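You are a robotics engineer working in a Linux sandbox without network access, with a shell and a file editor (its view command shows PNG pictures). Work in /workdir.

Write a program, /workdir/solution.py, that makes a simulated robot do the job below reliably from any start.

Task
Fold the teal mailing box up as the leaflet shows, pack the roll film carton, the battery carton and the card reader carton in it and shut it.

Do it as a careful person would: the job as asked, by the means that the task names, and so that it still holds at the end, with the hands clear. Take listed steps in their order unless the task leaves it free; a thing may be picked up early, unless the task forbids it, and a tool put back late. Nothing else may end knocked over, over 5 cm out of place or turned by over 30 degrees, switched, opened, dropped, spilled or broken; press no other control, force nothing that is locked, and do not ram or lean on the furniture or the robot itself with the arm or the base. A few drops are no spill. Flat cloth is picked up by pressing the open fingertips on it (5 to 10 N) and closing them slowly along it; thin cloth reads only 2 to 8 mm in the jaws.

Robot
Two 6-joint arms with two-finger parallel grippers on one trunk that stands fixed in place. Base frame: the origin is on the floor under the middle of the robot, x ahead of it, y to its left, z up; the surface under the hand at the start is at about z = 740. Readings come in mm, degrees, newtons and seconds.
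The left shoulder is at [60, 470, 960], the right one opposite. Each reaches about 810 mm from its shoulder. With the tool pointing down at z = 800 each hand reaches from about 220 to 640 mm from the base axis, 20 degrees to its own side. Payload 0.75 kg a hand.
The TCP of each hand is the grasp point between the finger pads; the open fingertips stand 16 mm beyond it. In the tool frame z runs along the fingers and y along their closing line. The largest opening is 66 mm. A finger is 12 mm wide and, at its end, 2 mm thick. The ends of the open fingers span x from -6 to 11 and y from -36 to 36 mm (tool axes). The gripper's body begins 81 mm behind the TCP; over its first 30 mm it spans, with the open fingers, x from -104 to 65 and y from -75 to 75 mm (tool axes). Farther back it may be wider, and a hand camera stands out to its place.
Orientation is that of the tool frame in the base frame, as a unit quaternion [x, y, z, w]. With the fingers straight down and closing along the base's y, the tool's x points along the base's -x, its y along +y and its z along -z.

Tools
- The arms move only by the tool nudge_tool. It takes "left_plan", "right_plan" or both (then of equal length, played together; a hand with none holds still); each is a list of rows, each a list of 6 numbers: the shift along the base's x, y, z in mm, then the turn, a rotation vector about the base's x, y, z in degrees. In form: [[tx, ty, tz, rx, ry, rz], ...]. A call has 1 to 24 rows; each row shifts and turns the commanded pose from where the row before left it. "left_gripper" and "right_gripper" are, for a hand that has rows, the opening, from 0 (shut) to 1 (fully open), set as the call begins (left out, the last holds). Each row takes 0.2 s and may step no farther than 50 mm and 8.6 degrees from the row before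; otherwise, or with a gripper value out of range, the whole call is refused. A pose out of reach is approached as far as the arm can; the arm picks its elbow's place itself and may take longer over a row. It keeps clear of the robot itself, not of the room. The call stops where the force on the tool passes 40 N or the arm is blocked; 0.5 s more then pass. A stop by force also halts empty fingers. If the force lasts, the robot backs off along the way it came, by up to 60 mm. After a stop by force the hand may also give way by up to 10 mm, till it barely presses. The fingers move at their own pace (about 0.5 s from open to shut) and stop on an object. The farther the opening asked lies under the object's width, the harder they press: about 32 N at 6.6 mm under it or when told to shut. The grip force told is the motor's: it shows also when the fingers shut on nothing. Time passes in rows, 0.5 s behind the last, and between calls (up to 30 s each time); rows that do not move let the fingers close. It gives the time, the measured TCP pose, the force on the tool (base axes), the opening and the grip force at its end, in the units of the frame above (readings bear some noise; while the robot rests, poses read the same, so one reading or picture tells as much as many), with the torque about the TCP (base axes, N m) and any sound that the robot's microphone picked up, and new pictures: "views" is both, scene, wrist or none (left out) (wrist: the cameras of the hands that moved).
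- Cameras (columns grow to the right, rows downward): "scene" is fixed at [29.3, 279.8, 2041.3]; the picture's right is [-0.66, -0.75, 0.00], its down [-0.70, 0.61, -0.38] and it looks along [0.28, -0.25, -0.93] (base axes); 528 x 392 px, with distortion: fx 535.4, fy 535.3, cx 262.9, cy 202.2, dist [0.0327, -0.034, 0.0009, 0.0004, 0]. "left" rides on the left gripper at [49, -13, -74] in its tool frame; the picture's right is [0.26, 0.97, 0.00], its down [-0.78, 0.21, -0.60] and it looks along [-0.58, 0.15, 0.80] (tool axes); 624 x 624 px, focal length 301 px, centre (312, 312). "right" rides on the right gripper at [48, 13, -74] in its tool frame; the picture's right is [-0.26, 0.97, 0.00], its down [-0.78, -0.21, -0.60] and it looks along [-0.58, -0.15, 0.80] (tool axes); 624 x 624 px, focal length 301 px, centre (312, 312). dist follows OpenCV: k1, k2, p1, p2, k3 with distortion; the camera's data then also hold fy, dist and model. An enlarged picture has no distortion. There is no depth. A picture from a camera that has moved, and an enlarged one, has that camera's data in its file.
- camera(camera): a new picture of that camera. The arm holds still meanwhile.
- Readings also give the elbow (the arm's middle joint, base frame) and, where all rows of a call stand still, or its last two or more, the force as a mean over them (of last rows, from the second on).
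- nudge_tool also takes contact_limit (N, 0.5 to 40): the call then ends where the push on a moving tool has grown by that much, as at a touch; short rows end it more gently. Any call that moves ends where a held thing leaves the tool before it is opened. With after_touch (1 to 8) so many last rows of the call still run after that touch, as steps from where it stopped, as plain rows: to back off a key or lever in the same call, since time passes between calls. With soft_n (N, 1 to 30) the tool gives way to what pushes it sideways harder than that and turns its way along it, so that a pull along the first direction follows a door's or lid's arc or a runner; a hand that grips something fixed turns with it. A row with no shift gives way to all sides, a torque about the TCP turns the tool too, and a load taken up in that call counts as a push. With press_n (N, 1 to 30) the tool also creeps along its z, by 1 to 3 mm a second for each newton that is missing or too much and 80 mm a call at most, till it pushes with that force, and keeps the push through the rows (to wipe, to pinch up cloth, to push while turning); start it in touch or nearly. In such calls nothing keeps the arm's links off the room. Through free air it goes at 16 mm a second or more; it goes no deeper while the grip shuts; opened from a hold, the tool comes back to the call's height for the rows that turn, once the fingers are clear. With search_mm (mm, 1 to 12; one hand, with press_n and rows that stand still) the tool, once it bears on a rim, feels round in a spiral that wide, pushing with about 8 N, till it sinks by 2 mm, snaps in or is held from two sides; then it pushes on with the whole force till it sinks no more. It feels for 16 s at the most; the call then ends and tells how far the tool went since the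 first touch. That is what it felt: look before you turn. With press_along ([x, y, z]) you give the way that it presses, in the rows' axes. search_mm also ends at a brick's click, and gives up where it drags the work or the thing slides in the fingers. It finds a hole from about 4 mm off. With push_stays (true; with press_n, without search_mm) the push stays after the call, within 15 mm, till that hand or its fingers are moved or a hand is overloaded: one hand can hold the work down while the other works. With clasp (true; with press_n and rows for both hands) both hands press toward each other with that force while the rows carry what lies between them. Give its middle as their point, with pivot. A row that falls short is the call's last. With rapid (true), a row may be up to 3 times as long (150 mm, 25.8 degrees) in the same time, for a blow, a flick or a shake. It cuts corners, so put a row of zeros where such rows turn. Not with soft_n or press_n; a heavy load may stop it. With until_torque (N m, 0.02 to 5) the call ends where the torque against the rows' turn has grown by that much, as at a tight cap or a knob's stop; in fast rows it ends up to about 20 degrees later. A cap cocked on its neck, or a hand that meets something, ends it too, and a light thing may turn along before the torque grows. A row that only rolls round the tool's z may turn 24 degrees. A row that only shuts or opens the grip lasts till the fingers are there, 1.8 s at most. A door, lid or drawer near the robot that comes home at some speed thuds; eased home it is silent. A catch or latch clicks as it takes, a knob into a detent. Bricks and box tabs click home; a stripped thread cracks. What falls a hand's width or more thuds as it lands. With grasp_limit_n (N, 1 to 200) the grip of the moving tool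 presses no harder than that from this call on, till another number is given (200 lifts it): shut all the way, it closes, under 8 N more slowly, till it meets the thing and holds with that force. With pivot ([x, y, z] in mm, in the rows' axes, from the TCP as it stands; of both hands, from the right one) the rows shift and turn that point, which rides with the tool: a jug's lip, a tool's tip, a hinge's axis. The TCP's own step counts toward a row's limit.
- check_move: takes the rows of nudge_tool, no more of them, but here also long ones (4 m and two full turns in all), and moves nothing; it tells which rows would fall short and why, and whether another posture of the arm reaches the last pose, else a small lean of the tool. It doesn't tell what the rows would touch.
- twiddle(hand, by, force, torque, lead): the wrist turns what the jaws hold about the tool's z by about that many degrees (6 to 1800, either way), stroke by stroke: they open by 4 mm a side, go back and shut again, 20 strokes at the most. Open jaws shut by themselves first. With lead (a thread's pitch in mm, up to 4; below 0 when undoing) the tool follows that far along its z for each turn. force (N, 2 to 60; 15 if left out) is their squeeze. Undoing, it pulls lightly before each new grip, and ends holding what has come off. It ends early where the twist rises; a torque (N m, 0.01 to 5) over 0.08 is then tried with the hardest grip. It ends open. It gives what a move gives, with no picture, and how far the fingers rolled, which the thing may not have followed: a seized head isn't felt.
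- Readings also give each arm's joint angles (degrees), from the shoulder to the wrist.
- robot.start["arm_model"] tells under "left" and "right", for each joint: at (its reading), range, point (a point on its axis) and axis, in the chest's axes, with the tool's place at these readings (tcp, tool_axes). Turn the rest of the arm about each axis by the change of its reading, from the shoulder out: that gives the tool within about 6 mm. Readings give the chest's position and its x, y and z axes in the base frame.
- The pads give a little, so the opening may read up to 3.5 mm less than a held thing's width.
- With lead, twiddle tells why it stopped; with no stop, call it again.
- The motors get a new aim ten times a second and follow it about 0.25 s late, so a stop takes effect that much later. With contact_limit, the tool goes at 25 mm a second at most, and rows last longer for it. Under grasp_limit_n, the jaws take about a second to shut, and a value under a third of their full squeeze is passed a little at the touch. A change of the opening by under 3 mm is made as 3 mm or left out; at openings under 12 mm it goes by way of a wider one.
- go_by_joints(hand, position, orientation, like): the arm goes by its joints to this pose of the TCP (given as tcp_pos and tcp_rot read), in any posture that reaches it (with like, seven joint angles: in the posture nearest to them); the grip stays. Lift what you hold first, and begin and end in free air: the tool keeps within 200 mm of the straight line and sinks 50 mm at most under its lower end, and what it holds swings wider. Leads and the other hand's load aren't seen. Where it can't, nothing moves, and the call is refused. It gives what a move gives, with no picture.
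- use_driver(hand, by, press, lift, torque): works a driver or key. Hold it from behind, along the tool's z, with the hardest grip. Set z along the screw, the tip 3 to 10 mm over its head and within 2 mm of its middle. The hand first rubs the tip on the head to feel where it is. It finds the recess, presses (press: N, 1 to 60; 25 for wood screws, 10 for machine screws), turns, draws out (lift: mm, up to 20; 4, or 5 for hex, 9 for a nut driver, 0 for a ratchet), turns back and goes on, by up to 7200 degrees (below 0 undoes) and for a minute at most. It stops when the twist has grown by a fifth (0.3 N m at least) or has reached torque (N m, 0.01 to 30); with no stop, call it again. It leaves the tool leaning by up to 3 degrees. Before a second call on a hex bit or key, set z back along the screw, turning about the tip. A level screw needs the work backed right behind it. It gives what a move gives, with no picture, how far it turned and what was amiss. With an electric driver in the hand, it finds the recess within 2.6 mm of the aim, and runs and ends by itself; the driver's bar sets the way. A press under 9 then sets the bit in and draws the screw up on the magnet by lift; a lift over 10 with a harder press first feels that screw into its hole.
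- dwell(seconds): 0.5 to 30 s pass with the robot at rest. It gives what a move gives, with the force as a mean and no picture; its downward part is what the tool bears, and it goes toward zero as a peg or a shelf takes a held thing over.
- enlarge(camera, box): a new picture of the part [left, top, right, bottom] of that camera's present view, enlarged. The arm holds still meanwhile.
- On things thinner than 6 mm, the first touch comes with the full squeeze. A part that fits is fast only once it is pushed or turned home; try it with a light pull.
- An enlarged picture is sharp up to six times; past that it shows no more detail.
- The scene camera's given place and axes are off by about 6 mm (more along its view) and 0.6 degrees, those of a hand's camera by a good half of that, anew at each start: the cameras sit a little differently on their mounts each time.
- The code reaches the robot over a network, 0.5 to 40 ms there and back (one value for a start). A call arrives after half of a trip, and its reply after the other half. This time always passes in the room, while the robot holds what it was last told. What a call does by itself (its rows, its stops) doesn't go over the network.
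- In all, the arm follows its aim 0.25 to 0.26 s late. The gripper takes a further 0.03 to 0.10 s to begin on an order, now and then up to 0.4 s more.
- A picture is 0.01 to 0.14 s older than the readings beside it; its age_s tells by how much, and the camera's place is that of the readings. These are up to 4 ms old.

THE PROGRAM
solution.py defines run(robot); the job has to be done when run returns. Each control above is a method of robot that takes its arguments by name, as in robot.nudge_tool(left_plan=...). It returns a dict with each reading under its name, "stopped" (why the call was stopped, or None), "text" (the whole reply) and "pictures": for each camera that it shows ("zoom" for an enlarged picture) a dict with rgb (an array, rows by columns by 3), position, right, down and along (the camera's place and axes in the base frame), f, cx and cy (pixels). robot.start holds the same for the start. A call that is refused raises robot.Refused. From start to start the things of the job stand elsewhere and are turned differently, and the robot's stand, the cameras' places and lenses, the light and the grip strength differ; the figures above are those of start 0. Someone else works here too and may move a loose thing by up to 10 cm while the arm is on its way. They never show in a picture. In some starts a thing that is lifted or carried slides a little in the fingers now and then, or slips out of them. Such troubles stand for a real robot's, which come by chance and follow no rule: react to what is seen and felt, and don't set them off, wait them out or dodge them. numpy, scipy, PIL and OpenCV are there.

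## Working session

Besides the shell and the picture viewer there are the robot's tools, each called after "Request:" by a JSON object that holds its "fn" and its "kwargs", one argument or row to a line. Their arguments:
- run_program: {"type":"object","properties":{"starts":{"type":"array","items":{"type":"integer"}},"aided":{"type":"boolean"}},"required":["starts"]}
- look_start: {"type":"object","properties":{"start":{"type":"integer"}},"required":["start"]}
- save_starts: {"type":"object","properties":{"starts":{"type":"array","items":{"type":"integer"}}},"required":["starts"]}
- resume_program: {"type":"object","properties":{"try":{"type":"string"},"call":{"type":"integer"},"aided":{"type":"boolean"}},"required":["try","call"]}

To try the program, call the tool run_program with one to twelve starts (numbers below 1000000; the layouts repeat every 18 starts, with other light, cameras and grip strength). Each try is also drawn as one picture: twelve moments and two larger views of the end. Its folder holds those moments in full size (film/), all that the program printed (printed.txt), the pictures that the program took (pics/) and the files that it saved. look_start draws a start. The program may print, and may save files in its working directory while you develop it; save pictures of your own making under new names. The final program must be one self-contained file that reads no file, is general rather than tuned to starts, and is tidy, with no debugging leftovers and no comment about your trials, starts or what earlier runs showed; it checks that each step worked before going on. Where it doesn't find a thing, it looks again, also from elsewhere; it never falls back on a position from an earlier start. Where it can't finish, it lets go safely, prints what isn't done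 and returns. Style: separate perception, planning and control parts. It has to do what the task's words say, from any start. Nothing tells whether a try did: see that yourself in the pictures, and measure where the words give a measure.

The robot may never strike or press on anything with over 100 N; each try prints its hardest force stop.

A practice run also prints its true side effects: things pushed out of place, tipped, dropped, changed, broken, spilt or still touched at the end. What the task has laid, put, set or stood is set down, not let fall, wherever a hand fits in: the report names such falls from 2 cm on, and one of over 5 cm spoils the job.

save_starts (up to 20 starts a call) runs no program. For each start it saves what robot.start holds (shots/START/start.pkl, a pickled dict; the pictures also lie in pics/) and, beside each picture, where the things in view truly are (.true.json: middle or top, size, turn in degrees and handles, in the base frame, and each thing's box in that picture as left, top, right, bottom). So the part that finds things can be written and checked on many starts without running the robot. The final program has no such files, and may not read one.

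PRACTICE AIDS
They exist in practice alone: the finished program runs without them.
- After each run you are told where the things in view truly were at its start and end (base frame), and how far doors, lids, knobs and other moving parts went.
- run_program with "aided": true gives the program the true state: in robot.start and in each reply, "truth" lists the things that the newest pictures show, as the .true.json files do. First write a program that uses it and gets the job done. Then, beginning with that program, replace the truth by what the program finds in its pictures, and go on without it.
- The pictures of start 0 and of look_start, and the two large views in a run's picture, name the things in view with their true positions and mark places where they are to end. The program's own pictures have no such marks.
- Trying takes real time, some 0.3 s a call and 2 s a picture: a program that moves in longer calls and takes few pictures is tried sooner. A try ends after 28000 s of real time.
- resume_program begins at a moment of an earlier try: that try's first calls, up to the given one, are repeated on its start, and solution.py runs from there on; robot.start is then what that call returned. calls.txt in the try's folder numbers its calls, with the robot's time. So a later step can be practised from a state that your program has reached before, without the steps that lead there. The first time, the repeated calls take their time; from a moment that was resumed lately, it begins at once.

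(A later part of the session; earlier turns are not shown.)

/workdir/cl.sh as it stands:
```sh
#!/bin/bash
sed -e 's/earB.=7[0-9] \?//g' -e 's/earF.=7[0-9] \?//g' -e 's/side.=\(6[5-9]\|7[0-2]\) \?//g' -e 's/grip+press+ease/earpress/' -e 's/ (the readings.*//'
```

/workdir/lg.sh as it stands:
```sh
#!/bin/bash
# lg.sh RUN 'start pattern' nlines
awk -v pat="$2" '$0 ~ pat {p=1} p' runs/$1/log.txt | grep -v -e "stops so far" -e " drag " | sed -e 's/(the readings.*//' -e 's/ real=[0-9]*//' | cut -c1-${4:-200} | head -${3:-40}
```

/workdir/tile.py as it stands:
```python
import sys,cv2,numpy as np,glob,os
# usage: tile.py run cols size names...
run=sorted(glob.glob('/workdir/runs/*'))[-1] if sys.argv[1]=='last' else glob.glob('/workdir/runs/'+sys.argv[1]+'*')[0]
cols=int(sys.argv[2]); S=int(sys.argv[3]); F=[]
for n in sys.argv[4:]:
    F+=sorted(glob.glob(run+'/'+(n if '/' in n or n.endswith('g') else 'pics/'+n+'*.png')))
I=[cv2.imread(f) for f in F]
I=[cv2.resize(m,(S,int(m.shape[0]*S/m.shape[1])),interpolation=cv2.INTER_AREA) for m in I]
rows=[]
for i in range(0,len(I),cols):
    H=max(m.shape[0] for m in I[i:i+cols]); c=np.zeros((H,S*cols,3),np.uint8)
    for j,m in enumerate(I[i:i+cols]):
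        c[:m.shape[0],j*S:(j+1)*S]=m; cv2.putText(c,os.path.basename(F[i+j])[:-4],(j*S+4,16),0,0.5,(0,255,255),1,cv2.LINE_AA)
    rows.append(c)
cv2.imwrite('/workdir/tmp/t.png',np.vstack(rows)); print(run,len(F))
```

```bash
cd /workdir; cat dev/i_hands.py dev/j_eyes.py dev/e_find.py dev/z_dev.py
```

```text
class World:
    """What is known of the box: its pose, its creases' angles, which of them have been bent, and the cartons in it
    (in its frame). `far` tells how far ahead the table is known to be free."""

    def __init__(self):
        self.box, self.far = flat_pose(0, 0, 0, TABLE_Z), Room.FAR
        self.angles, self.creased, self.packed = dict.fromkeys(CREASES, 0.0), set(), {}

    def expect(self, **angles):
        self.angles.update(angles)
        self.creased.update(angles)

    def corners(self, margin=0.0):
        points = np.concatenate([apply(self.box @ m, np.c_[PANELS[name][3], np.zeros(len(PANELS[name][3]))])
                                 for name, m in panel_poses(self.angles).items()])
        return np.concatenate([points + margin * vec(x, y, 0) for x in (-1, 1) for y in (-1, 1)])

    def room(self):
        return Room(self.box, self.angles, self.far, [carton.seen_from(self.box) for carton in self.packed.values()])


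def other(hand):
    return HANDS[1 - HANDS.index(hand)]


class Hands:
    """Chooses strokes for the two hands and moves the hands along them."""

    def __init__(self, rig, world):
        self.rig, self.world, self.arms = rig, world, rig.arms
        eye = vec(*rig.robot.start["pictures"]["scene"]["position"])
        self.parked = {hand: parking(arm, eye) for hand, arm in self.arms.items()}

    def team(self, work, *helps):
        """The working hand, its stroke, and the other hand's stroke for each of its jobs. Each argument gives
        the strokes that an arm has to choose from."""
        best, box, room = (-np.inf,), self.world.box, self.world.room()
        for hand, arm in self.arms.items():
            helper = self.arms[other(hand)]
            choices = rated(arm, work(arm), box, room)
            if choices:
                worth, *strokes = best_team(choices, *(rated(helper, job(helper), box, room) for job in helps))
                best = max(best, (worth, hand, *strokes), key=lambda choice: choice[0])
        if best[0] == -np.inf:
            raise Trouble("the hands find no way to share the work")
        return best[1:]

    def beside(self, hand, strokes, busy=Stroke(0), *runs):
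        """The best of these strokes for one hand while the other stays where it is or goes on with its stroke."""
        partner, box = self.arms[other(hand)], self.world.box
        tools = [partner.tool] + [mark.tool for mark in busy.marks(box, *runs)]
        staying = ENOUGH, Stroke(0), swept(tools, round(partner.opening))
        stroke = best_pair([staying], rated(self.arms[hand], strokes, box, self.world.room()))[2]
        if stroke is None:
            raise Trouble(f"there is no room for the {hand} hand")
        return stroke

    def height(self, hand):
        """How high the fingertips are over the table."""
        return float(apply(self.arms[hand].tool, (3, 0, 16))[2] - self.world.box[2, 3])

    def holding(self, spots):
        return lambda arm: holds(arm, self.world.box, spots)

    def travel(self, hand, tool, opening):
        arm = self.arms[hand]
        if arm.adrift:
            self.rig.jump(hand, arm.aim)
        self.rig.play({hand: route(arm, tool, opening, self.world.room(), self.arms[other(hand)])}, {hand: opening})

    def reach(self, hand, stroke):
        """Brings a hand through free air to where a stroke begins."""
        self.travel(hand, stroke.marks(self.world.box)[0].tool, stroke.opening)

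    def move(self, hand, *marks, **options):
        self.rig.play({hand: self.arms[hand].line(marks)}, **options)

    def perform(self, hand, stroke, *runs, **options):
        for opening, marks in groupby(stroke.marks(self.world.box, *runs), lambda mark: mark.opening):
            self.move(hand, *marks, openings=None if opening is None else {hand: opening}, **options)

    def lean_on(self, hand, force, rest=2, **options):
        """The hand stays where it is aimed and pushes with this force, given in the box's frame."""
        self.move(hand, Mark(self.arms[hand].aimed_tool, self.world.box[:3, :3] @ force), rest=rest, **options)

    def freeze(self, hand, force):
        """The hand stays where it has got to and pushes with this force."""
        self.arms[hand].freeze(force)
        self.rig.play({hand: []})

    def press_harder(self, hand, by=8.0, reading=30.0):
        """Presses down harder, but only till the force reads so much: the robot stops at 40 N."""
        arm = self.arms[hand]
        self.move(hand, Mark(arm.aimed_tool, arm.push - np.clip(reading - arm.force, 0, by) * EZ))

    def settle(self, *hands, within=2.0, **options):
        """Pushes against the joints' friction till the hands are, seen from above, where they are aimed."""
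        for _ in range(3):
            lags = {hand: (self.arms[hand].aimed_tool - self.arms[hand].tool)[:3, 3] * (1, 1, 0) for hand in hands}
            if max(map(np.linalg.norm, lags.values())) < within:
                return
            self.rig.play({hand: [(self.arms[hand].aim, self.arms[hand].push + np.clip(0.7 * lag, -6, 6))]
                           for hand, lag in lags.items()}, rest=1, **options)

    def rise(self, *hands, by=50):
        """Stops pushing and lifts the hands; an arm that is stretched far draws in as it rises."""
        paths = {}
        for hand in hands:
            arm = self.arms[hand]
            here = arm.aimed_tool
            here[:2, 3] = arm.tool[:2, 3]
            inward = unit(arm.kin.shoulder - here[:3, 3]) * (1, 1, 0)
            tops = [pose(by * (EZ + share * inward)) @ here for share in (0, 0.3, 0.8)]
            top = next((top for top in tops if arm.kin.margin(arm.kin.solve(top, arm.aim)) > 2), here)
            paths[hand] = arm.line([Mark(here), Mark(top)])
        self.rig.play(paths)

    def let_go(self, *hands):
        """Frees the hands from whatever they pinch or press."""
        openings = {hand: self.arms[hand].opening + 22 for hand in hands if self.arms[hand].pinching}
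        if openings:
            self.rig.play({}, openings, rest=2, grasp_limit_n=200)
        self.rise(*hands, by=60)

    def withdraw(self):
        """Takes both hands away to their own sides."""
        paths = {}
        for hand, arm in self.arms.items():
            if arm.adrift:
                self.rig.jump(hand, arm.aim)
            if np.abs(arm.aim - self.parked[hand]).max() > 3:
                paths[hand] = route(arm, arm.kin.forward(self.parked[hand]), 0, self.world.room(), None, forced=True)
        if paths:
            self.rig.play(paths)
class Eyes:
    """Takes pictures and keeps the knowledge of the world up to date."""

    def __init__(self, rig, hands, world):
        self.rig, self.hands, self.world, self.arms = rig, hands, world, rig.arms
        self.scene, self.doubted = Picture(rig.robot.start["pictures"]["scene"]).told_pose, None

    def scene_view(self, points):
        return self.rig.close_up(self.scene, points), self.scene

    def hand_view(self, hand):
        arm = self.arms[hand]
        return self.rig.picture(hand), arm.model.camera(arm.readings)

    def view_from_above(self, hand, point, height):
        self.hands.withdraw()
        self.hands.travel(hand, overlook(self.arms[hand], point, height), 66)
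        return self.hand_view(hand)

    def sight_blank(self, hand):
        """Views the flat blank from many postures of one arm."""
        arm, box = self.arms[hand], self.world.box
        errors, sightings = np.eye(4), []
        for q in survey_postures(arm, box):
            self.rig.play({hand: arm.swing(q)}, {hand: 66}, rest=2, views="wrist")
            guess = arm.model.camera(arm.readings)
            fit = Fit(Picture(self.rig.reply["pictures"][hand]), guess @ errors, box, {},
                      spread_of(camera=(8, 4))).run((40, 30, 16, 8, 4))
            if fit.share() > 0.7:
                errors = inverse(guess) @ fit.state()[0]
                sightings.append((hand, arm.readings, inverse(box) @ fit.state()[0], fit.spread()[:6, :6]))
        self.rig.play({hand: arm.swing(self.hands.parked[hand])})
        return sightings

    def survey(self):
        """Finds the flat blank and, with it as a target, how the arms and the cameras truly stand."""
        world = self.world
        for hand in HANDS:
            self.rig.jump(hand, self.hands.parked[hand])
        for attempt in range(4):
            view = (self.rig.picture("scene"), self.scene) if attempt < 2 else \
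                self.view_from_above(HANDS[attempt % 2], vec(400, 100, TABLE_Z), 300)
            world.box = search_box(*view, [world.angles], TABLE_Z, range(0, 360, 4))[1]
            self.hands.withdraw()
            picture, _ = self.scene_view(world.corners(25))
            overview = Fit(picture, self.scene, world.box, {}, spread_of(camera=(6, 0.6), box=(6, 2))).run((24, 12, 6, 4))
            if overview.share() < 0.6:
                continue
            camera, world.box, _ = overview.state()
            sightings = [self.sight_blank(hand) for hand in HANDS]
            if min(map(len, sightings)) < 4 or astray(self.scene_view(world.corners(25))[0], *overview.state()) > 0.15:
                continue
            models, box = calibrate(sum(sightings, []), world.box)
            for hand, arm in self.arms.items():
                arm.model = models[hand]
            guess, world.box = box @ inverse(world.box) @ camera, box
            self.scene = Fit(picture, guess, box, {}, spread_of(camera=(6, 0.6))).run((6, 4)).state()[0]
            world.far = max(world.far, world.corners()[:, 0].max() - 30)
            return
        raise Trouble("the flat blank isn't found")

    def fits(self, doubtful):
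        """Fits of the box, each from a wider search or from another place than the one before."""
        world = self.world
        shapes, yaws = [world.angles], yaw_of(world.box) + np.arange(-60, 61, 4)
        if "back" in world.creased:
            shapes += [{**world.angles, **guess, "flap": 53.0} for guess in COVER_GUESSES]
            yaws = yaw_of(world.box) + np.arange(-24, 25, 6)

        def searched(view):
            return search_box(*view, shapes, world.box[2, 3], yaws)[::-1]

        def fitted(view, sureness, box, angles):
            return best_fit(*view, sureness, box, angles, world.creased, doubtful)

        yield fitted(self.scene_view(world.corners(30)), (0.1, 0.01), world.box, world.angles)
        world.box, world.angles = searched((self.rig.picture("scene"), self.scene))
        yield fitted(self.scene_view(world.corners(30)), (0.1, 0.01), world.box, world.angles)
        for hand in HANDS:
            with suppress(Trouble):
                view = self.view_from_above(hand, world.corners().mean(0) * (1, 1, 0) + TABLE_Z * EZ, 290)
                yield fitted(view, (0.5, 0.15), *searched(view))

    def look(self, *doubtful):
        """Finds how the box stands now; the doubtful creases may stand at any angle."""
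        self.hands.withdraw()
        world, best = self.world, (-np.inf, None)
        for fit in self.fits(doubtful):
            best = max(best, (fit.share() - 2 * astray(fit.picture, *fit.state()), fit), key=lambda entry: entry[0])
            if best[0] > 0.45:
                break
        if best[0] < 0.1:
            raise Trouble("the box isn't seen clearly")
        _, box, world.angles = best[1].state()
        world.box = flat_pose(*box[:2, 3], yaw_of(box), world.box[2, 3])

    def confirm(self):
        """Makes sure that the box still lies where it was seen. If the same doubt has just been settled by a look
        with the hands away, it came from the hands in the picture."""
        world, doubted, self.doubted = self.world, self.doubted, None
        if doubted is not None and np.abs(doubted - world.corners()).max() < 5:
            return
        if astray(*self.scene_view(world.corners(30)), world.box, world.angles) > 0.3:
            self.doubted = world.corners()
            raise Trouble("the box has been moved")

    def find(self, name, anyhow, shunned):
        """Finds a carton on the table; `anyhow` if it may have fallen. It isn't at the shunned places."""
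        table = self.world.box[2, 3]
        low, high = vec(210, -480), vec(690, 260 if anyhow else 80)
        found = []
        for point in (None, (400, -300, table), (540, -200, table), (380, -80, table)):
            view = self.scene_view(block(*zip(low, high), (table, table), 200)) if point is None else \
                self.view_from_above("right", vec(*point), 240)
            found.append(find_carton(*view, name, low, high, [table + BOARD], anyhow, shunned))
            if found[-1].clearness > 0.42:
                break
        return max(found, key=lambda carton: carton.clearness)

    def find_below(self, hand, carton, levels, least=0.4):
        """The carton as the hand's camera sees it near where it is expected; None if it doesn't show."""
        middle = carton.place[:2, 3]
        seen = find_carton(*self.hand_view(hand), carton.name, middle - 45, middle + 45, levels,
                           turned_over=carton.size[2] != CARTONS[carton.name][2])
        return seen if seen.clearness > least else None

    def find_in_hand(self, hand, carton, grip):
        """The tool's pose in the frame of the carton that it holds, which may have slid along the fingers."""
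        picture, _ = self.hand_view(hand)
        camera = grip @ self.arms[hand].model.mount
        colour = carton_colour(picture, carton.name, picture.f / np.linalg.norm(camera[:3, 3]))
        seen = max((fit_carton(picture, camera, colour, carton.name, carton.size, 0.0, vec(x, 0, 0)) for x in (-10, 0, 10)),
                   key=lambda seen: seen.clearness)
        sure = seen.clearness > 0.4 and abs(seen.place[0, 3]) < 20
        return pose((-seen.place[0, 3], 0, 0)) @ grip if sure else grip
def silhouette(picture, camera, box, angles, origin, scale, size):
    """The card as the camera sees it, drawn on a map of the table."""
    mask = np.zeros((size, size), np.uint8)
    eye = camera[:3, 3]
    for name, m in panel_poses(angles).items():
        outline = PANELS[name][3]
        p = apply(box @ m, np.c_[outline, np.full(len(outline), CARD / 2)])
        p = eye + (p - eye) * (box[2, 3] - eye[2]) / (p[:, 2:] - eye[2])
        cv2.fillPoly(mask, [np.round((p[:, 1::-1] - origin[::-1]) / scale * 16).astype(np.int32)], 1, shift=4)
    return mask


def table_map(picture, camera, image, z, low, high, scale):
    """An image resampled onto the level z; rows run along x and columns along y. Also tells what is in view."""
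    x, y = np.meshgrid(np.arange(low[0], high[0], scale), np.arange(low[1], high[1], scale), indexing="ij")
    points = np.stack([x, y, np.full(x.shape, z)], -1)
    pixels = picture.project(camera, points).astype(np.float32)
    values = cv2.remap(image.astype(np.float32), pixels[..., 0], pixels[..., 1], cv2.INTER_LINEAR)
    return values, picture.holds(pixels, 0)


def search_box(picture, camera, shapes, z, yaws, scale=4.0, half=340.0):
    """Of several sets of angles, the one with which the card's silhouette covers the teal in the picture best,
    and the card's pose on the table for it."""
    low, high = vec(170, -200) - half, vec(620, 400) + half
    evidence = np.where(picture.teal, 1.0, np.where(picture.hidden, 0.0, -1.0))
    evidence, in_view = table_map(picture, camera, evidence, z, low, high, scale)
    evidence *= in_view
    middle, best = vec(380, 100), (-np.inf,)
    for angles, yaw in product(shapes, yaws):
        shape = silhouette(picture, camera, flat_pose(*middle, yaw, z), angles, middle - half, scale,
                           int(2 * half / scale))
        template = 2.0 * shape - cv2.dilate(shape, disc(2))
        _, score, _, (column, row) = cv2.minMaxLoc(
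            cv2.matchTemplate(evidence, template.astype(np.float32), cv2.TM_CCORR))
        if score > best[0]:
            best = score, angles, flat_pose(*(low + half + scale * vec(row, column)), yaw, z)
    return best[1:]


def spread_of(camera=(0, 0), box=(0, 0), lift=(0, 0), **angles):
    """Covariance for a Fit from the deviations of the camera (mm, degrees), of the box along the table,
    of the box off the table, and of the creases."""
    sigma = np.r_[[camera[0]] * 3, [camera[1]] * 3, box[0], box[0], lift[0], lift[1], lift[1], box[1],
                  [angles.get(name, 0.0) for name in CREASES]]
    return np.diag(sigma ** 2)


COVER_GUESSES = [dict(back=back, lid=lid) for back in (0, 14, 28, 42, 56, 70, 86) for lid in (0, 16, 32, 48, 64, 80)]
GUESSES = [
    [dict(front=front, top=top, inner=inner) for front, top, inner in
     ((0, 0, 0), (0, 1, 24), (1, 3, 46), (20, 2, 0), (25, 3, 47), (40, 3, 50), (52, 3, 48), (55, 22, 64), (90, 86, 94))],
    *([{name: angle} for angle in (0, 25, 50, 72, 95)] for name in CREASES if name.startswith("side")),
    *([{name: angle} for angle in (0, 22, 45, 68, 92, 115)] for name in CREASES if name.startswith(("ear", "wing", "flap"))),
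]


def best_fit(picture, camera, sureness, box, angles, creased, doubtful):
    """Fits the box near a pose and angles. Panels that are doubtful or don't show where they were expected are
    tried at all their likely angles. Only the `creased` ones may be bent; `sureness` is that of the camera."""
    def fitted(box, angles, slack, loose, reaches):
        spread = spread_of(sureness, slack, (0.3, 0.2),
                           **{name: 15.0 if name in loose and name != "top" else 3.0 for name in creased})
        return Fit(picture, camera, box, angles, spread).run(reaches)

    fit = fitted(fitted(box, angles, (10, 4), (), (32, 16, 8)).state()[1], angles, (3, 1.5), doubtful, (16, 8, 4))
    for guesses in GUESSES:
        names = set(guesses[0])
        _, box, angles = fit.state()
        if names & set(doubtful) - set(covered(angles)) or names & set(creased) and fit.score(*names) < -12:
            least = fit.score() + 6
            for guess in guesses:
                rival = fitted(box, {**angles, **guess}, (2, 1), names, (16, 8, 4))
                drift = max(abs(rival.state()[2][name] - guess[name]) for name in names)
                if drift < 15 and rival.score() > least and rival.score(*names) > 8:
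                    fit, least = rival, rival.score()
    return fit


def nominal_mount(hand):
    s = -1 if hand == "left" else 1
    axes = np.array([[-0.2562 * s, 0.9666, 0], [-0.776, -0.206 * s, -0.596], [-0.5763, -0.1526 * s, 0.8028]])
    return pose((48.8, 12.85 * s, -73.05), Rotation.from_matrix(axes.T).as_matrix())


class ArmModel:
    """How an arm and its camera truly stand for given joint readings."""

    PRIOR = np.r_[0.7, 0.5, 0.5, 3, 3, 3, [3] * 3, [0.3] * 3, 3, 3, 1.5]

    def __init__(self, hand, errors=np.zeros(15)):
        self.errors = errors
        self.offset = errors[:6]
        self.mount = nominal_mount(hand) @ pose(errors[6:9], turn(errors[9:12]))
        self.kin = Kinematics(hand)
        self.kin.shoulder = self.kin.shoulder + errors[12:]

    def camera(self, readings):
        return self.kin.forward(readings + self.offset) @ self.mount


def calibrate(sightings, box):
    """Fits both arms' errors and the blank's pose to sightings (hand, joint readings, camera pose in the
    blank's frame, its covariance). Returns the arms' models and the blank's pose."""
    noise = np.diag(vec(0.3, 0.3, 0.3, 0.07, 0.07, 0.07) ** 2)
    weights = [np.linalg.cholesky(np.linalg.inv(0.1 * s[3] + noise)).T for s in sightings]
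    prior = np.r_[ArmModel.PRIOR, ArmModel.PRIOR, 15, 15, 2, 3]

    def unpack(x):
        models = {hand: ArmModel(hand, x[15 * i:15 * i + 15]) for i, hand in enumerate(HANDS)}
        return models, box @ pose(x[30:33], turn(EZ * x[33]))

    def misfits(x):
        models, blank = unpack(x)
        gaps = [inverse(blank @ seen) @ models[hand].camera(readings) for hand, readings, seen, _ in sightings]
        return np.array([w @ np.r_[gap[:3, 3], rotvec(gap)] for w, gap in zip(weights, gaps)])

    x = least_squares(lambda x: np.r_[misfits(x).ravel(), x / prior], np.zeros(len(prior)), x_scale=prior,
                      loss="soft_l1", f_scale=2.0, ftol=1e-4).x
    return unpack(x)


import pickle,time,base64,os,traceback,builtins
np.set_printoptions(precision=1,suppress=True,linewidth=220)
LOG=open('log.txt','w'); CALLS=[]; JOB=[None]; BASE=[0]; TRUTH={}; T0=time.time()
def log(*a): builtins.print(*a,file=LOG,flush=True)
def print(*a): builtins.print(*a); log('PRINT',*a)
SHORT={'left side':'sideL','right side':'sideR','left front ear':'earFL','right front ear':'earFR','left back ear':'earBL','right back ear':'earBR','front wall':'front','wall top':'top','inner wall':'inner','back wall':'back','lid':'lid','lid flap':'flap','left lid wing':'wingL','right lid wing':'wingR'}
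def truth(): return {t['name'].replace('teal mailing box','').strip():t for t in JOB[0].rig.reply.get('truth',[])}
def tstr():
    T=truth()
    s=('T '+' '.join('%.0f'%v for v in (*T['']['centre'][:2],T['']['yaw']))+(f"/{T['']['tilt']}" if T['']['tilt'] else '') if '' in T else 'T')
    return s+' '+' '.join(f"{SHORT[n]}={t['now']:.0f}" for n,t in sorted(T.items()) if n in SHORT and abs(t['now'])>1.5)
def ncall(): return len(CALLS)+BASE[0]
def astr(a): return ' '.join(f'{k}={v:.0f}' for k,v in a.items() if abs(v)>2)
def tipstr(h):
    job=JOB[0]; a=job.arms[h]; B=job.world.box; p=apply(inverse(B)@a.tool,(3,0,16)); w=apply(inverse(B)@a.aimed_tool,(3,0,16))
    f=lambda v:' '.join('%.0f'%x for x in v)
    return f"{h[0].upper()}[{f(p)}] e[{f(p-w)}] F[{f(vec(*job.rig.reply[h+'_force'])@B[:3,:3])}] o{a.opening:.1f}"
TAG=['']; NOW=[0]
_call=Rig.call
def call(self,name,**kw):
    r=_call(self,name,**kw); NOW[0]=r.get('t',NOW[0])
    CALLS.append((name,kw,{k:(v if k!='pictures' else {c:{a:(b if a!='rgb' else cv2.imencode('.png',b)[1]) for a,b in p.items()} for c,p in v.items()}) for k,v in r.items()},{h:(a.sent,a.wanted,a.heading,a.model.errors) for h,a in self.arms.items()}))
    if name in('nudge_tool','go_by_joints','dwell') and not os.environ.get('DRY'):
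        for l in r['text'].split('\n'):
            if not l.startswith(('stops so far','t:','left_','right_','chest','left joints','right joints')): log(f'  #{ncall()} !!',l[:160])
        if name=='nudge_tool' and TAG[0] not in('travel','withdraw','survey','rise'): log(f'  #{ncall()}',TAG[0],*[tipstr(h) for h in HANDS if h+'_plan' in kw],tstr())
    return r
Rig.call=call
def tagged(cls,name,label=None):
    f=getattr(cls,name)
    def g(self,*a,**k):
        old=TAG[0]; TAG[0]=label(*a) if label else name
        try: return f(self,*a,**k)
        finally: TAG[0]=old
    setattr(cls,name,g)
for n in('travel','withdraw','rise','lean_on','press_harder','settle','freeze'): tagged(Hands,n)
tagged(Eyes,'survey'); tagged(Hands,'perform',lambda h,s,*r:'+'.join(r or s.runs))
for n in('pick','put','drag','roll_front'): tagged(Job,n)
def after(owner,name,note):
    f=owner[name] if isinstance(owner,dict) else getattr(owner,name)
    def g(*a,**k):
        r=f(*a,**k); note(r,*a); return r
    owner.__setitem__(name,g) if isinstance(owner,dict) else setattr(owner,name,g)
def show(fit,*a):
    c,b,an=fit.state(); os.makedirs('fits',exist_ok=True)
    log(f'  #{ncall()} fit {fit.share():.2f} as {astray(fit.picture,c,b,an):.2f} box',b[:2,3],round(yaw_of(b),1),astr(an),'|',tstr())
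    cv2.imwrite(f'fits/{ncall():03d}.jpg',draw_fit(fit)); pickle.dump((a[1:],CALLS[-1][2].get('pictures')),open(f'fits/{ncall():03d}.pkl','wb'))
def cstr(c,*a):
    if c is None: return log(f'  #{ncall()} carton None')
    t=truth().get(c.name+' carton'); log(f'  #{ncall()} carton',c.name,c.place[:3,3],round(yaw_of(c.place),1),c.size[1],'c%.2f'%c.clearness,'| T',t and (t['centre'],t['yaw'],t.get('tilt')))
G=globals()
after(G,'best_fit',show); after(G,'find_carton',cstr); after(Eyes,'find_in_hand',lambda r,s,h,c,g:log('  in hand',r[:3,3]-g[:3,3],truth().get(c.name+' carton',{}).get('tilt')))
after(G,'best_team',lambda r,*a:log('  worth %.1f'%r[0]) if r[0]>-np.inf else None)
after(G,'calibrate',lambda r,s,b:log('  calib',len(s),r[1][:3,3],round(yaw_of(r[1]),1),tstr()))
after(G,'astray',lambda r,*a:log(f'  #{ncall()} astray %.2f'%r) if r>0.15 else None)
_attempt=Job.attempt
def attempt(self,what,action,*things):
    checkpoint(self,ncall()); log(f"== #{ncall()} t={NOW[0]:.0f} real={time.time()-T0:.0f}",what,self.tries[what],*[(t[:2,3],round(yaw_of(t))) for t in things if not isinstance(t,str)])
    if STOP and STOP(self,what): raise SystemExit
    return _attempt(self,what,action,*things)
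Job.attempt=attempt; STOP=None
def checkpoint(job,name):
    os.makedirs('ck',exist_ok=True); w=dict(job.world.__dict__); w['packed']={k:c.__dict__ for k,c in w['packed'].items()}
    scene=dict(job.rig.robot.start['pictures']['scene']); scene['rgb']=np.zeros(scene['rgb'].shape[:2]+(0,),'u1')
    arms={h:{**{k:v for k,v in a.__dict__.items() if k not in('model','told')},'errors':a.model.errors} for h,a in job.arms.items()}
    pickle.dump(dict(n=ncall(),world=w,arms=arms,scene=scene,cam=job.eyes.scene,tries=dict(job.tries),lifted=job.lifted,passed=job.passed,parked=job.hands.parked),open(f'ck/{name:03d}.pkl','wb'))
def restore(robot,blob):
    st=pickle.loads(base64.b64decode(blob)); BASE[0]=st['n']; robot.start.setdefault('pictures',{})['scene']=st['scene']
    job=Job.__new__(Job); job.rig=Rig.__new__(Rig); job.rig.robot=robot; job.arms=job.rig.arms={h:Arm(h) for h in HANDS}; job.rig.reply=robot.start
    job.world=World(); job.world.__dict__.update(st['world']); job.world.packed={k:Carton(**c) for k,c in job.world.packed.items()}
    job.hands=Hands(job.rig,job.world); job.hands.parked=st['parked']
    job.eyes=Eyes.__new__(Eyes); job.eyes.__dict__.update(rig=job.rig,hands=job.hands,world=job.world,arms=job.arms,scene=st['cam'],doubted=None,survey=lambda:None)
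    job.tries=Counter({k:min(v,1) for k,v in st['tries'].items()} if KEEP else {}); job.shunned=[]; job.lifted=set(st.get('lifted',())); job.passed=set(st.get('passed',()))
    for h,a in st['arms'].items(): job.arms[h].model=ArmModel(h,a.pop('errors')); job.arms[h].__dict__.update(a)
    return job
KEEP=False
_run=run; _Job=Job
def run(robot):
    job=JOB[0]=restore(robot,BLOB) if 'BLOB' in G else _Job(robot)
    G['Job']=lambda r:job
    try: main(job) if 'main' in G else _run(robot)
    except SystemExit: pass
    except Exception: log(traceback.format_exc()); builtins.print('CRASH')
    finally: pickle.dump(CALLS,open('log.pkl','wb')); log('end real s',round(time.time()-T0),'t',NOW[0],dict(job.tries))
```

```bash
cd /workdir; ./lg.sh 057_start18 'shutting the lid' 30 230 | ./cl.sh | head -50; ls runs/057_start18 runs/057_start18/fits | tail -30
```

```text
== #513 t=1163 shutting the lid 1
  worth 9.5
  #516 press R[-5 -68 57] e[-5 0 -0] F[-1 -5 20] o0.0 T 333 40 0 back=19 front=90 inner=96 earBL=91 earFL=90 sideL=89 earBR=93 earFR=90 sideR=89 top=84
  #518 lift+fold L[1 -1 129] e[1 1 -2] F[-4 8 2] o0.0 T 333 40 0 front=90 inner=96 earFL=91 wingL=91 sideL=89 lid=45 flap=50 earFR=91 wingR=91 sideR=89 top=84
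  #519 take R[-1 -105 172] e[-1 -2 -0] F[-1 -1 -6] o0.0 T 333 39 0 back=90 front=90 inner=96 earBL=91 wingL=91 lid=46 flap=50 earBR=93 wingR=91 sideR=89 top=84
  #520 take R[-2 -44 145] e[-2 -1 3] F[2 2 5] o50.1 T 333 39 0 back=90 front=90 inner=96 earBL=91 wingL=91 lid=53 flap=60 earBR=93 earFR=90 wingR=91 top=84
  #521 prop+brace L[2 78 46] e[2 -1 2] F[0 0 -5] o0.0 T 333 39 0 back=90 front=90 inner=96 earBL=91 wingL=91 lid=53 flap=60 earBR=93 wingR=91 sideR=89 top=84
  #522 fold R[-2 -30 86] e[-2 -0 -0] F[8 11 -0] o50.7 T 333 39 0 back=90 front=90 inner=96 earBL=91 wingL=91 lid=67 flap=108 earBR=93 earFR=90 wingR=91 top=84
  #523 tuck R[-2 -36 68] e[-2 0 -1] F[6 8 -2] o50.7 T 333 39 0 back=90 front=90 inner=96 earBL=91 earFL=90 lid=76 flap=105 earBR=93 earFR=90 wingR=91 top=84
  #524 shut R[-1 -40 79] e[-1 9 24] F[2 5 38] o63.3 T 333 33 0 back=86 front=89 inner=96 earBL=89 earFL=90 lid=76 flap=91 earBR=89 earFR=90 wingR=91 top=84
  #525 ease R[-1 -42 91] e[-1 2 11] F[-5 -8 -3] o63.6 T 333 32 0 back=85 front=90 inner=95 earBL=89 wingL=91 lid=72 flap=65 earBR=89 earFR=90 wingR=90 top=84
  #526 ease L[1 104 64] e[1 0 -1] F[6 -6 -7] o0.0 T 333 32 0 back=85 front=90 inner=95 earBL=89 wingL=91 lid=72 flap=65 earBR=89 earFR=90 wingR=90 top=84
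  #530 astray 0.27
  #530 fit 0.59 as 0.27 box [335.4  32.2] -0.1 front=87 top=92 inner=89 back=93 lid=94 flap=90 sideL=86 wingL=90 earFL=90 earBL=90 sideR=94 wingR=90 earFR=90 earBR=93 | T 333 31 0 wingL=91 lid=39 flap=58
  #530 astray 0.27
  #532 fit 0.70 as 0.03 box [331.2  31.9] -0.3 front=87 top=92 inner=89 back=48 lid=37 flap=64 sideL=85 wingL=90 earFL=90 earBL=89 sideR=89 wingR=92 earFR=90 earBR=93 | T 333 31 0 wingL=91 lid=39 flap=58
== #532 t=1208 sliding the box 0 (array([330.,  43.]), 0)
  worth 9.3
  worth 16.0
  #535 grip R[-0 -66 39] e[-0 2 1] F[3 3 4] o35.7 T 333 31 0 back=47 front=90 inner=95 earBL=89 earFL=90 sideL=89 lid=39 earBR=89 earFR=90 sideR=89 top=84
  #536 grip R[-2 -66 37] e[-2 2 -2] F[-2 -5 4] o8.7 T 334 34 0 back=46 front=90 inner=97 earBL=89 earFL=90 sideL=89 lid=39 earBR=89 earFR=90 sideR=89 top=84
  #537 slide R[-2 -57 37] e[-2 -0 -1] F[-8 -14 0] o8.7 T 333 42 0 back=46 front=90 inner=97 earBL=89 earFL=90 sideL=89 lid=39 earBR=89 earFR=90 sideR=89 top=84
  #538 ease R[-2 -56 77] e[-1 1 1] F[-2 -2 -5] o35.7 T 333 42 0 back=46 front=90 inner=97 earBL=89 earFL=90 sideL=89 earBR=89 earFR=90 wingR=90 sideR=89 top=82
  #540 fit 0.71 as 0.03 box [330.4  43.2] 0.0 front=87 top=92 inner=88 back=47 lid=37 flap=64 sideL=85 wingL=90 earFL=90 earBL=88 sideR=89 wingR=91 earFR=90 earBR=93 | T 333 42 0 wingL=91 lid=39 flap=58
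== #540 t=1228 shutting the lid 2
  worth 7.8
  #543 press R[-4 -67 58] e[-4 1 0] F[1 -0 18] o0.0 T 333 43 0 back=46 front=90 inner=97 earBL=89 earFL=90 wingL=91 sideL=89 earBR=89 earFR=90 sideR=89 top=82
  #545 lift+fold L[-1 -2 130] e[-1 -0 -1] F[-6 8 4] o0.0 T 333 43 0 front=90 inner=97 earFL=90 wingL=90 sideL=89 lid=58 flap=58 earFR=90 wingR=90 sideR=89 top=82
  #546 take R[-1 -104 170] e[-2 -1 -2] F[-1 0 -7] o0.0 T 333 43 0 back=82 front=90 inner=97 earBL=94 wingL=90 sideL=89 lid=58 flap=58 earBR=95 wingR=90 top=82
  #547 take R[-1 -39 136] e[-2 0 -1] F[0 -0 2] o50.1 T 333 43 0 back=82 front=90 inner=97 earBL=91 earFL=90 wingL=90 lid=58 flap=74 earFR=90 wingR=90 top=82
557.jpg
557.pkl
565.jpg
565.pkl
567.jpg
567.pkl
578.jpg
578.pkl
586.jpg
586.pkl
603.jpg
603.pkl
611.jpg
611.pkl
628.jpg
628.pkl
630.jpg
630.pkl
638.jpg
638.pkl
655.jpg
655.pkl
657.jpg
657.pkl
665.jpg
665.pkl
682.jpg
682.pkl
684.jpg
684.pkl
```

```bash
cd /workdir; for s in 19 21 22 28 30 34 35; do echo "-- $s"; ./lg.sh 057_start$s 'shutting the lid' 14 250 | ./cl.sh | grep -E ' (take R\[.*o5|fold R|tuck|shut R)' | sed -E 's/(front|inner|top|ear[FB][LR]|side[LR])=[0-9]+ ?//g'; grep carton runs/057_start$s/log.txt | grep -v '^==' | tail -1 >/dev/null; done; grep -E 'carton (roll|batt|card)' runs/057_start18/log.txt | tail -14; ls runs/057_start18/film
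```

```text
-- 19
  #589 take R[-1 -42 144] e[-1 1 1] F[1 1 5] o50.0 T 330 42 0 back=90 wingL=91 lid=53 flap=63 wingR=90 
  #591 fold R[-0 -31 86] e[-0 -0 -1] F[7 10 -0] o50.5 T 330 42 0 back=89 wingL=91 lid=68 flap=109 wingR=90 
  #592 tuck R[0 -36 68] e[-0 -0 -1] F[8 9 -3] o50.4 T 330 43 0 back=90 lid=78 flap=106 wingR=90 
  #593 shut R[-1 -51 51] e[-1 -2 -4] F[0 1 18] o61.8 T 328 36 0 back=88 lid=95 flap=85 wingR=90 
-- 21
  #478 fold R[-3 -29 86] e[-3 1 0] F[7 11 0] o50.4 T 328 41 -1 back=90 wingL=91 lid=67 flap=114 wingR=91 
  #479 tuck R[-2 -35 67] e[-3 1 -2] F[8 9 -2] o50.1 T 328 41 -1 back=90 lid=78 flap=110 wingR=91 
  #480 shut R[-4 -51 51] e[-4 -3 -4] F[4 7 20] o64.7 T 327 32 -1 back=90 lid=93 flap=88 wingR=91 
-- 22
  #501 take R[-1 -42 144] e[-1 0 2] F[0 2 6] o50.3 T 325 39 -1 back=90 wingL=92 lid=53 flap=63 wingR=91 
  #503 fold R[-0 -31 86] e[-0 -1 -0] F[9 11 -1] o51.1 T 325 39 -1 back=90 wingL=92 lid=66 flap=111 wingR=91 
  #504 tuck R[-1 -37 68] e[-1 -1 -0] F[8 10 -2] o51.0 T 325 39 -1 back=90 lid=76 flap=108 wingR=91 
  #505 shut R[-2 -52 52] e[-2 -3 -3] F[4 8 19] o64.0 T 324 31 -2 back=90 lid=93 flap=87 wingR=91 
-- 28
  #519 fold R[2 -29 87] e[2 1 0] F[8 12 -0] o50.5 T 329 42 -1 back=90 wingL=91 lid=67 flap=117 wingR=91 
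  #520 tuck R[1 -34 68] e[1 2 -0] F[8 9 -2] o50.2 T 329 42 -1 back=90 lid=76 flap=114 wingR=91 
  #521 shut R[-0 -49 56] e[-0 -1 1] F[3 6 21] o64.4 T 327 36 -1 back=88 lid=91 flap=88 wingR=91 
-- 30
  #510 take R[-0 -40 144] e[-1 3 2] F[1 1 4] o50.0 T 333 41 -1 back=90 wingL=91 lid=52 flap=68 wingR=91 
  #512 fold R[0 -29 86] e[0 1 -1] F[8 12 -0] o50.7 T 333 42 -1 back=90 wingL=91 lid=67 flap=110 wingR=91 
  #513 tuck R[0 -35 67] e[0 1 -1] F[8 9 -2] o50.3 T 333 42 -1 back=90 lid=77 flap=107 wingR=91 
  #514 shut R[-2 -50 51] e[-2 -1 -4] F[5 9 18] o64.6 T 331 34 -1 back=89 lid=94 flap=86 wingR=91 
-- 34
  #490 fold R[-1 -29 87] e[-1 1 1] F[8 12 -0] o50.5 T 331 40 0 back=90 wingL=92 lid=66 flap=117 wingR=91 
  #491 tuck R[-0 -36 70] e[-1 1 1] F[7 10 -2] o50.2 T 331 40 0 back=90 lid=76 flap=112 wingR=91 
  #492 shut R[-1 -37 78] e[-1 11 24] F[-1 0 32] o62.5 T 331 37 -1 back=86 lid=75 flap=91 wingR=91 
-- 35
  #503 fold R[0 -31 84] e[-0 -1 -2] F[7 11 -0] o50.3 T 337 36 -5 back=90 wingL=91 lid=68 flap=117 wingR=91 
  #504 tuck R[0 -36 66] e[-0 0 -2] F[7 11 -2] o50.3 T 337 36 -4 back=90 lid=79 flap=112 wingR=91 
  #505 shut R[-1 -51 51] e[-1 -2 -4] F[4 8 18] o64.4 T 335 30 -5 back=89 lid=94 flap=86 wingR=91 
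  #440 carton roll film [ 419.5 -375.2  747.6] 12.8 28.0 c0.56 | T ([421.0, -374.0, 762.0], 12.0, 0)
  #444 carton roll film [ 420.3 -372.4  747.6] 12.3 28.0 c0.59 | T ([421.0, -374.0, 762.0], 12.0, 0)
  #446 carton roll film [ 420.5 -372.4  747.6] 12.2 28.0 c0.56 | T ([421.0, -374.0, 762.0], 12.0, 0)
  #462 carton roll film [329.2  77.3 742.6] 0.3 28.0 c0.52 | T ([331.0, 77.0, 757.0], -180.0, 0)
  #465 carton battery [ 410.  -290.1  747.6] 3.5 42.0 c0.68 | T ([411.0, -289.0, 759.0], 3.0, 0)
  #468 carton battery [ 410.5 -287.8  747.6] 3.4 42.0 c0.73 | T ([411.0, -289.0, 759.0], 3.0, 0)
  #470 carton battery [ 410.4 -287.8  747.6] 3.4 42.0 c0.77 | T ([411.0, -289.0, 759.0], 3.0, 0)
  #486 carton battery [300.5  24.  742.6] 89.2 42.0 c0.71 | T ([302.0, 23.0, 754.0], -91.0, 0)
  #489 carton card reader [ 392.4 -205.7  747.6] 11.4 38.0 c0.78 | T ([394.0, -206.0, 758.0], 11.0, 0)
  #493 carton card reader [ 393.1 -204.9  747.6] 11.3 38.0 c0.72 | T ([394.0, -206.0, 758.0], 11.0, 0)
  #495 carton card reader [ 392.9 -205.   747.6] 11.4 38.0 c0.72 | T ([394.0, -206.0, 758.0], 11.0, 0)
  #511 carton card reader [362.3  25.9 742.6] 90.1 38.0 c0.89 | T ([364.0, 25.0, 753.0], -90.0, 0)
00_0s.png
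01_54s.png
02_117s.png
03_169s.png
04_272s.png
05_419s.png
06_652s.png
07_849s.png
08_1056s.png
09_1209s.png
10_1432s.png
11_1567s.png
```

```bash
cd /workdir; python3 tile.py 057_start18 2 640 fits/513.jpg fits/532.jpg fits/530.jpg fits/557.jpg
```

```text
/workdir/runs/057_start18 4
```

View /workdir/tmp/t.png

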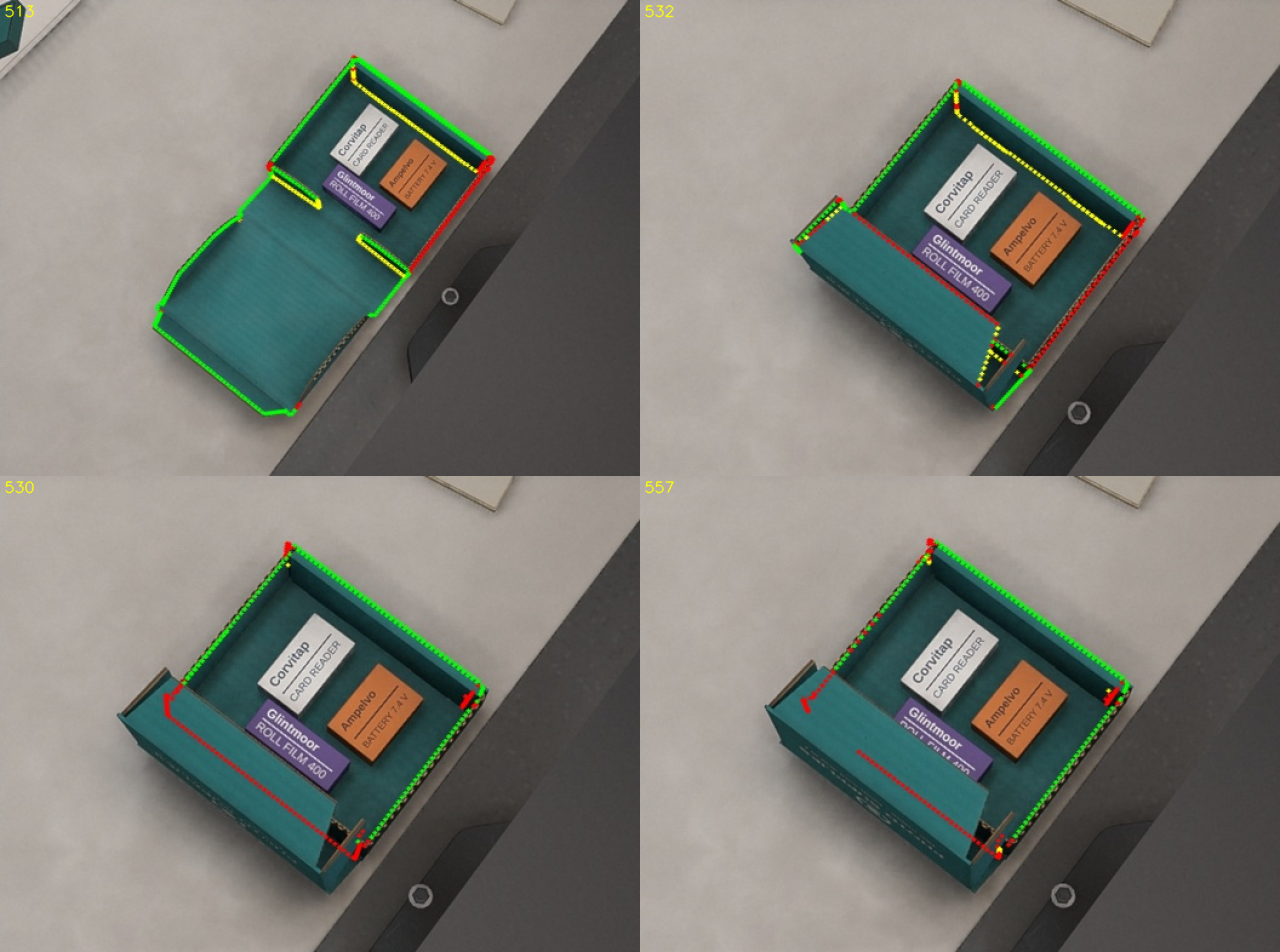

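```bash
cd /workdir; ./lg.sh 057_start18 'shutting the lid 2' 16 250 | ./cl.sh | sed -E 's/(front|inner|top|ear[FB][LR]|side[LR]|wing[LR])=[0-9]+ ?//g'; echo; ./lg.sh 057_start34 'shutting the lid 2' 16 250 | ./cl.sh | sed -E 's/(front|inner|top|ear[FB][LR]|side[LR]|wing[LR])=[0-9]+ ?//g';  ./lg.sh 057_start34 'shutting the lid 1' 18 250 | ./cl.sh | tail -8| sed -E 's/(front|inner|top|ear[FB][LR]|side[LR]|wing[LR])=[0-9]+ ?//g'
```

```text
== #540 t=1228 shutting the lid 2
  worth 7.8
  #543 press R[-4 -67 58] e[-4 1 0] F[1 -0 18] o0.0 T 333 43 0 back=46 
  #545 lift+fold L[-1 -2 130] e[-1 -0 -1] F[-6 8 4] o0.0 T 333 43 0 lid=58 flap=58 
  #546 take R[-1 -104 170] e[-2 -1 -2] F[-1 0 -7] o0.0 T 333 43 0 back=82 lid=58 flap=58 
  #547 take R[-1 -39 136] e[-2 0 -1] F[0 -0 2] o50.1 T 333 43 0 back=82 lid=58 flap=74 
  #548 prop+brace L[-1 78 48] e[-1 -1 3] F[-2 5 -3] o0.0 T 333 35 0 back=82 lid=57 flap=84 
  #549 fold R[-1 -28 89] e[-1 2 3] F[10 12 1] o50.4 T 333 36 0 back=85 lid=68 flap=110 
  #550 tuck R[-1 -34 71] e[-2 2 2] F[6 9 0] o50.4 T 333 37 0 back=88 lid=76 flap=112 
  #551 shut R[-1 -39 78] e[-2 9 24] F[1 4 38] o64.2 T 332 35 0 back=86 lid=75 flap=91 
  #552 ease R[-1 -42 92] e[-1 3 11] F[-3 -4 -2] o64.5 T 332 33 0 back=85 lid=70 flap=72 
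  #553 ease L[2 104 62] e[2 1 -2] F[6 -6 -7] o0.0 T 332 33 0 back=85 lid=70 flap=72 
  #557 fit 0.60 as 0.06 box [335.   31.6] 0.1 back=88 lid=90 flap=90 | T 333 30 0 lid=41 flap=63
== #557 t=1273 sliding the box 0 (array([330.,  43.]), 0)
  worth 9.0
  worth 16.0

== #508 t=1141 shutting the lid 2
  worth 9.5
  #511 press R[-2 -68 58] e[-3 0 0] F[-3 -6 20] o0.0 T 334 41 0 back=47 
  #513 lift+fold L[-0 -4 128] e[-0 -2 -3] F[-6 8 4] o0.0 T 334 41 0 lid=58 flap=62 
  #514 take R[-1 -105 174] e[-1 -2 1] F[-1 1 -6] o0.0 T 334 41 0 back=82 lid=58 flap=62 
  #515 take R[-1 -38 138] e[-1 1 0] F[2 1 5] o50.0 T 334 41 0 back=82 lid=60 flap=71 
  #516 prop+brace L[1 76 46] e[1 -3 1] F[-2 4 -4] o0.0 T 335 32 0 back=82 lid=57 flap=85 
  #517 fold R[-0 -30 88] e[-1 0 2] F[8 11 -0] o50.5 T 334 32 -1 back=85 lid=69 flap=113 
  #518 tuck R[-1 -34 72] e[-1 2 3] F[2 3 -3] o50.0 T 334 33 -1 back=87 lid=76 flap=115 
  #519 shut R[-2 -52 56] e[-2 -3 2] F[1 5 22] o64.2 T 332 30 -1 back=89 lid=91 flap=89 
  #520 ease R[-0 -45 85] e[-0 -0 4] F[-1 -3 -4] o64.0 T 334 33 0 back=88 lid=91 flap=88 
  #521 ease L[1 101 62] e[1 -3 -3] F[6 -6 -6] o0.0 T 334 33 0 back=88 lid=91 flap=88 
  #525 fit 0.83 as 0.04 box [332.1  33.5] -0.2 back=86 lid=92 flap=90 | T 334 33 0 back=88 
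== #525 t=1184 pressing the front wall home 1
  worth 15.5
  worth 15.5
  #493 ease R[1 -43 94] e[1 2 13] F[-4 -9 -2] o61.8 T 332 31 0 back=85 lid=71 flap=74 
  #494 ease L[2 102 62] e[2 -2 -3] F[7 -5 -6] o0.0 T 332 31 0 back=85 lid=70 flap=74 
  #498 astray 0.35
  #498 fit 0.60 as 0.35 box [331.   29.9] -0.3 back=95 lid=86 flap=90 | T 333 30 0 back=47 lid=38 flap=62 
  #498 astray 0.35
  #500 fit 0.81 as 0.03 box [331.7  30. ] -0.4 back=45 lid=40 flap=62 | T 333 30 0 back=47 lid=38 flap=62 
== #500 t=1121 sliding the box 0 (array([330.,  43.]), 0)
  worth 9.0
```

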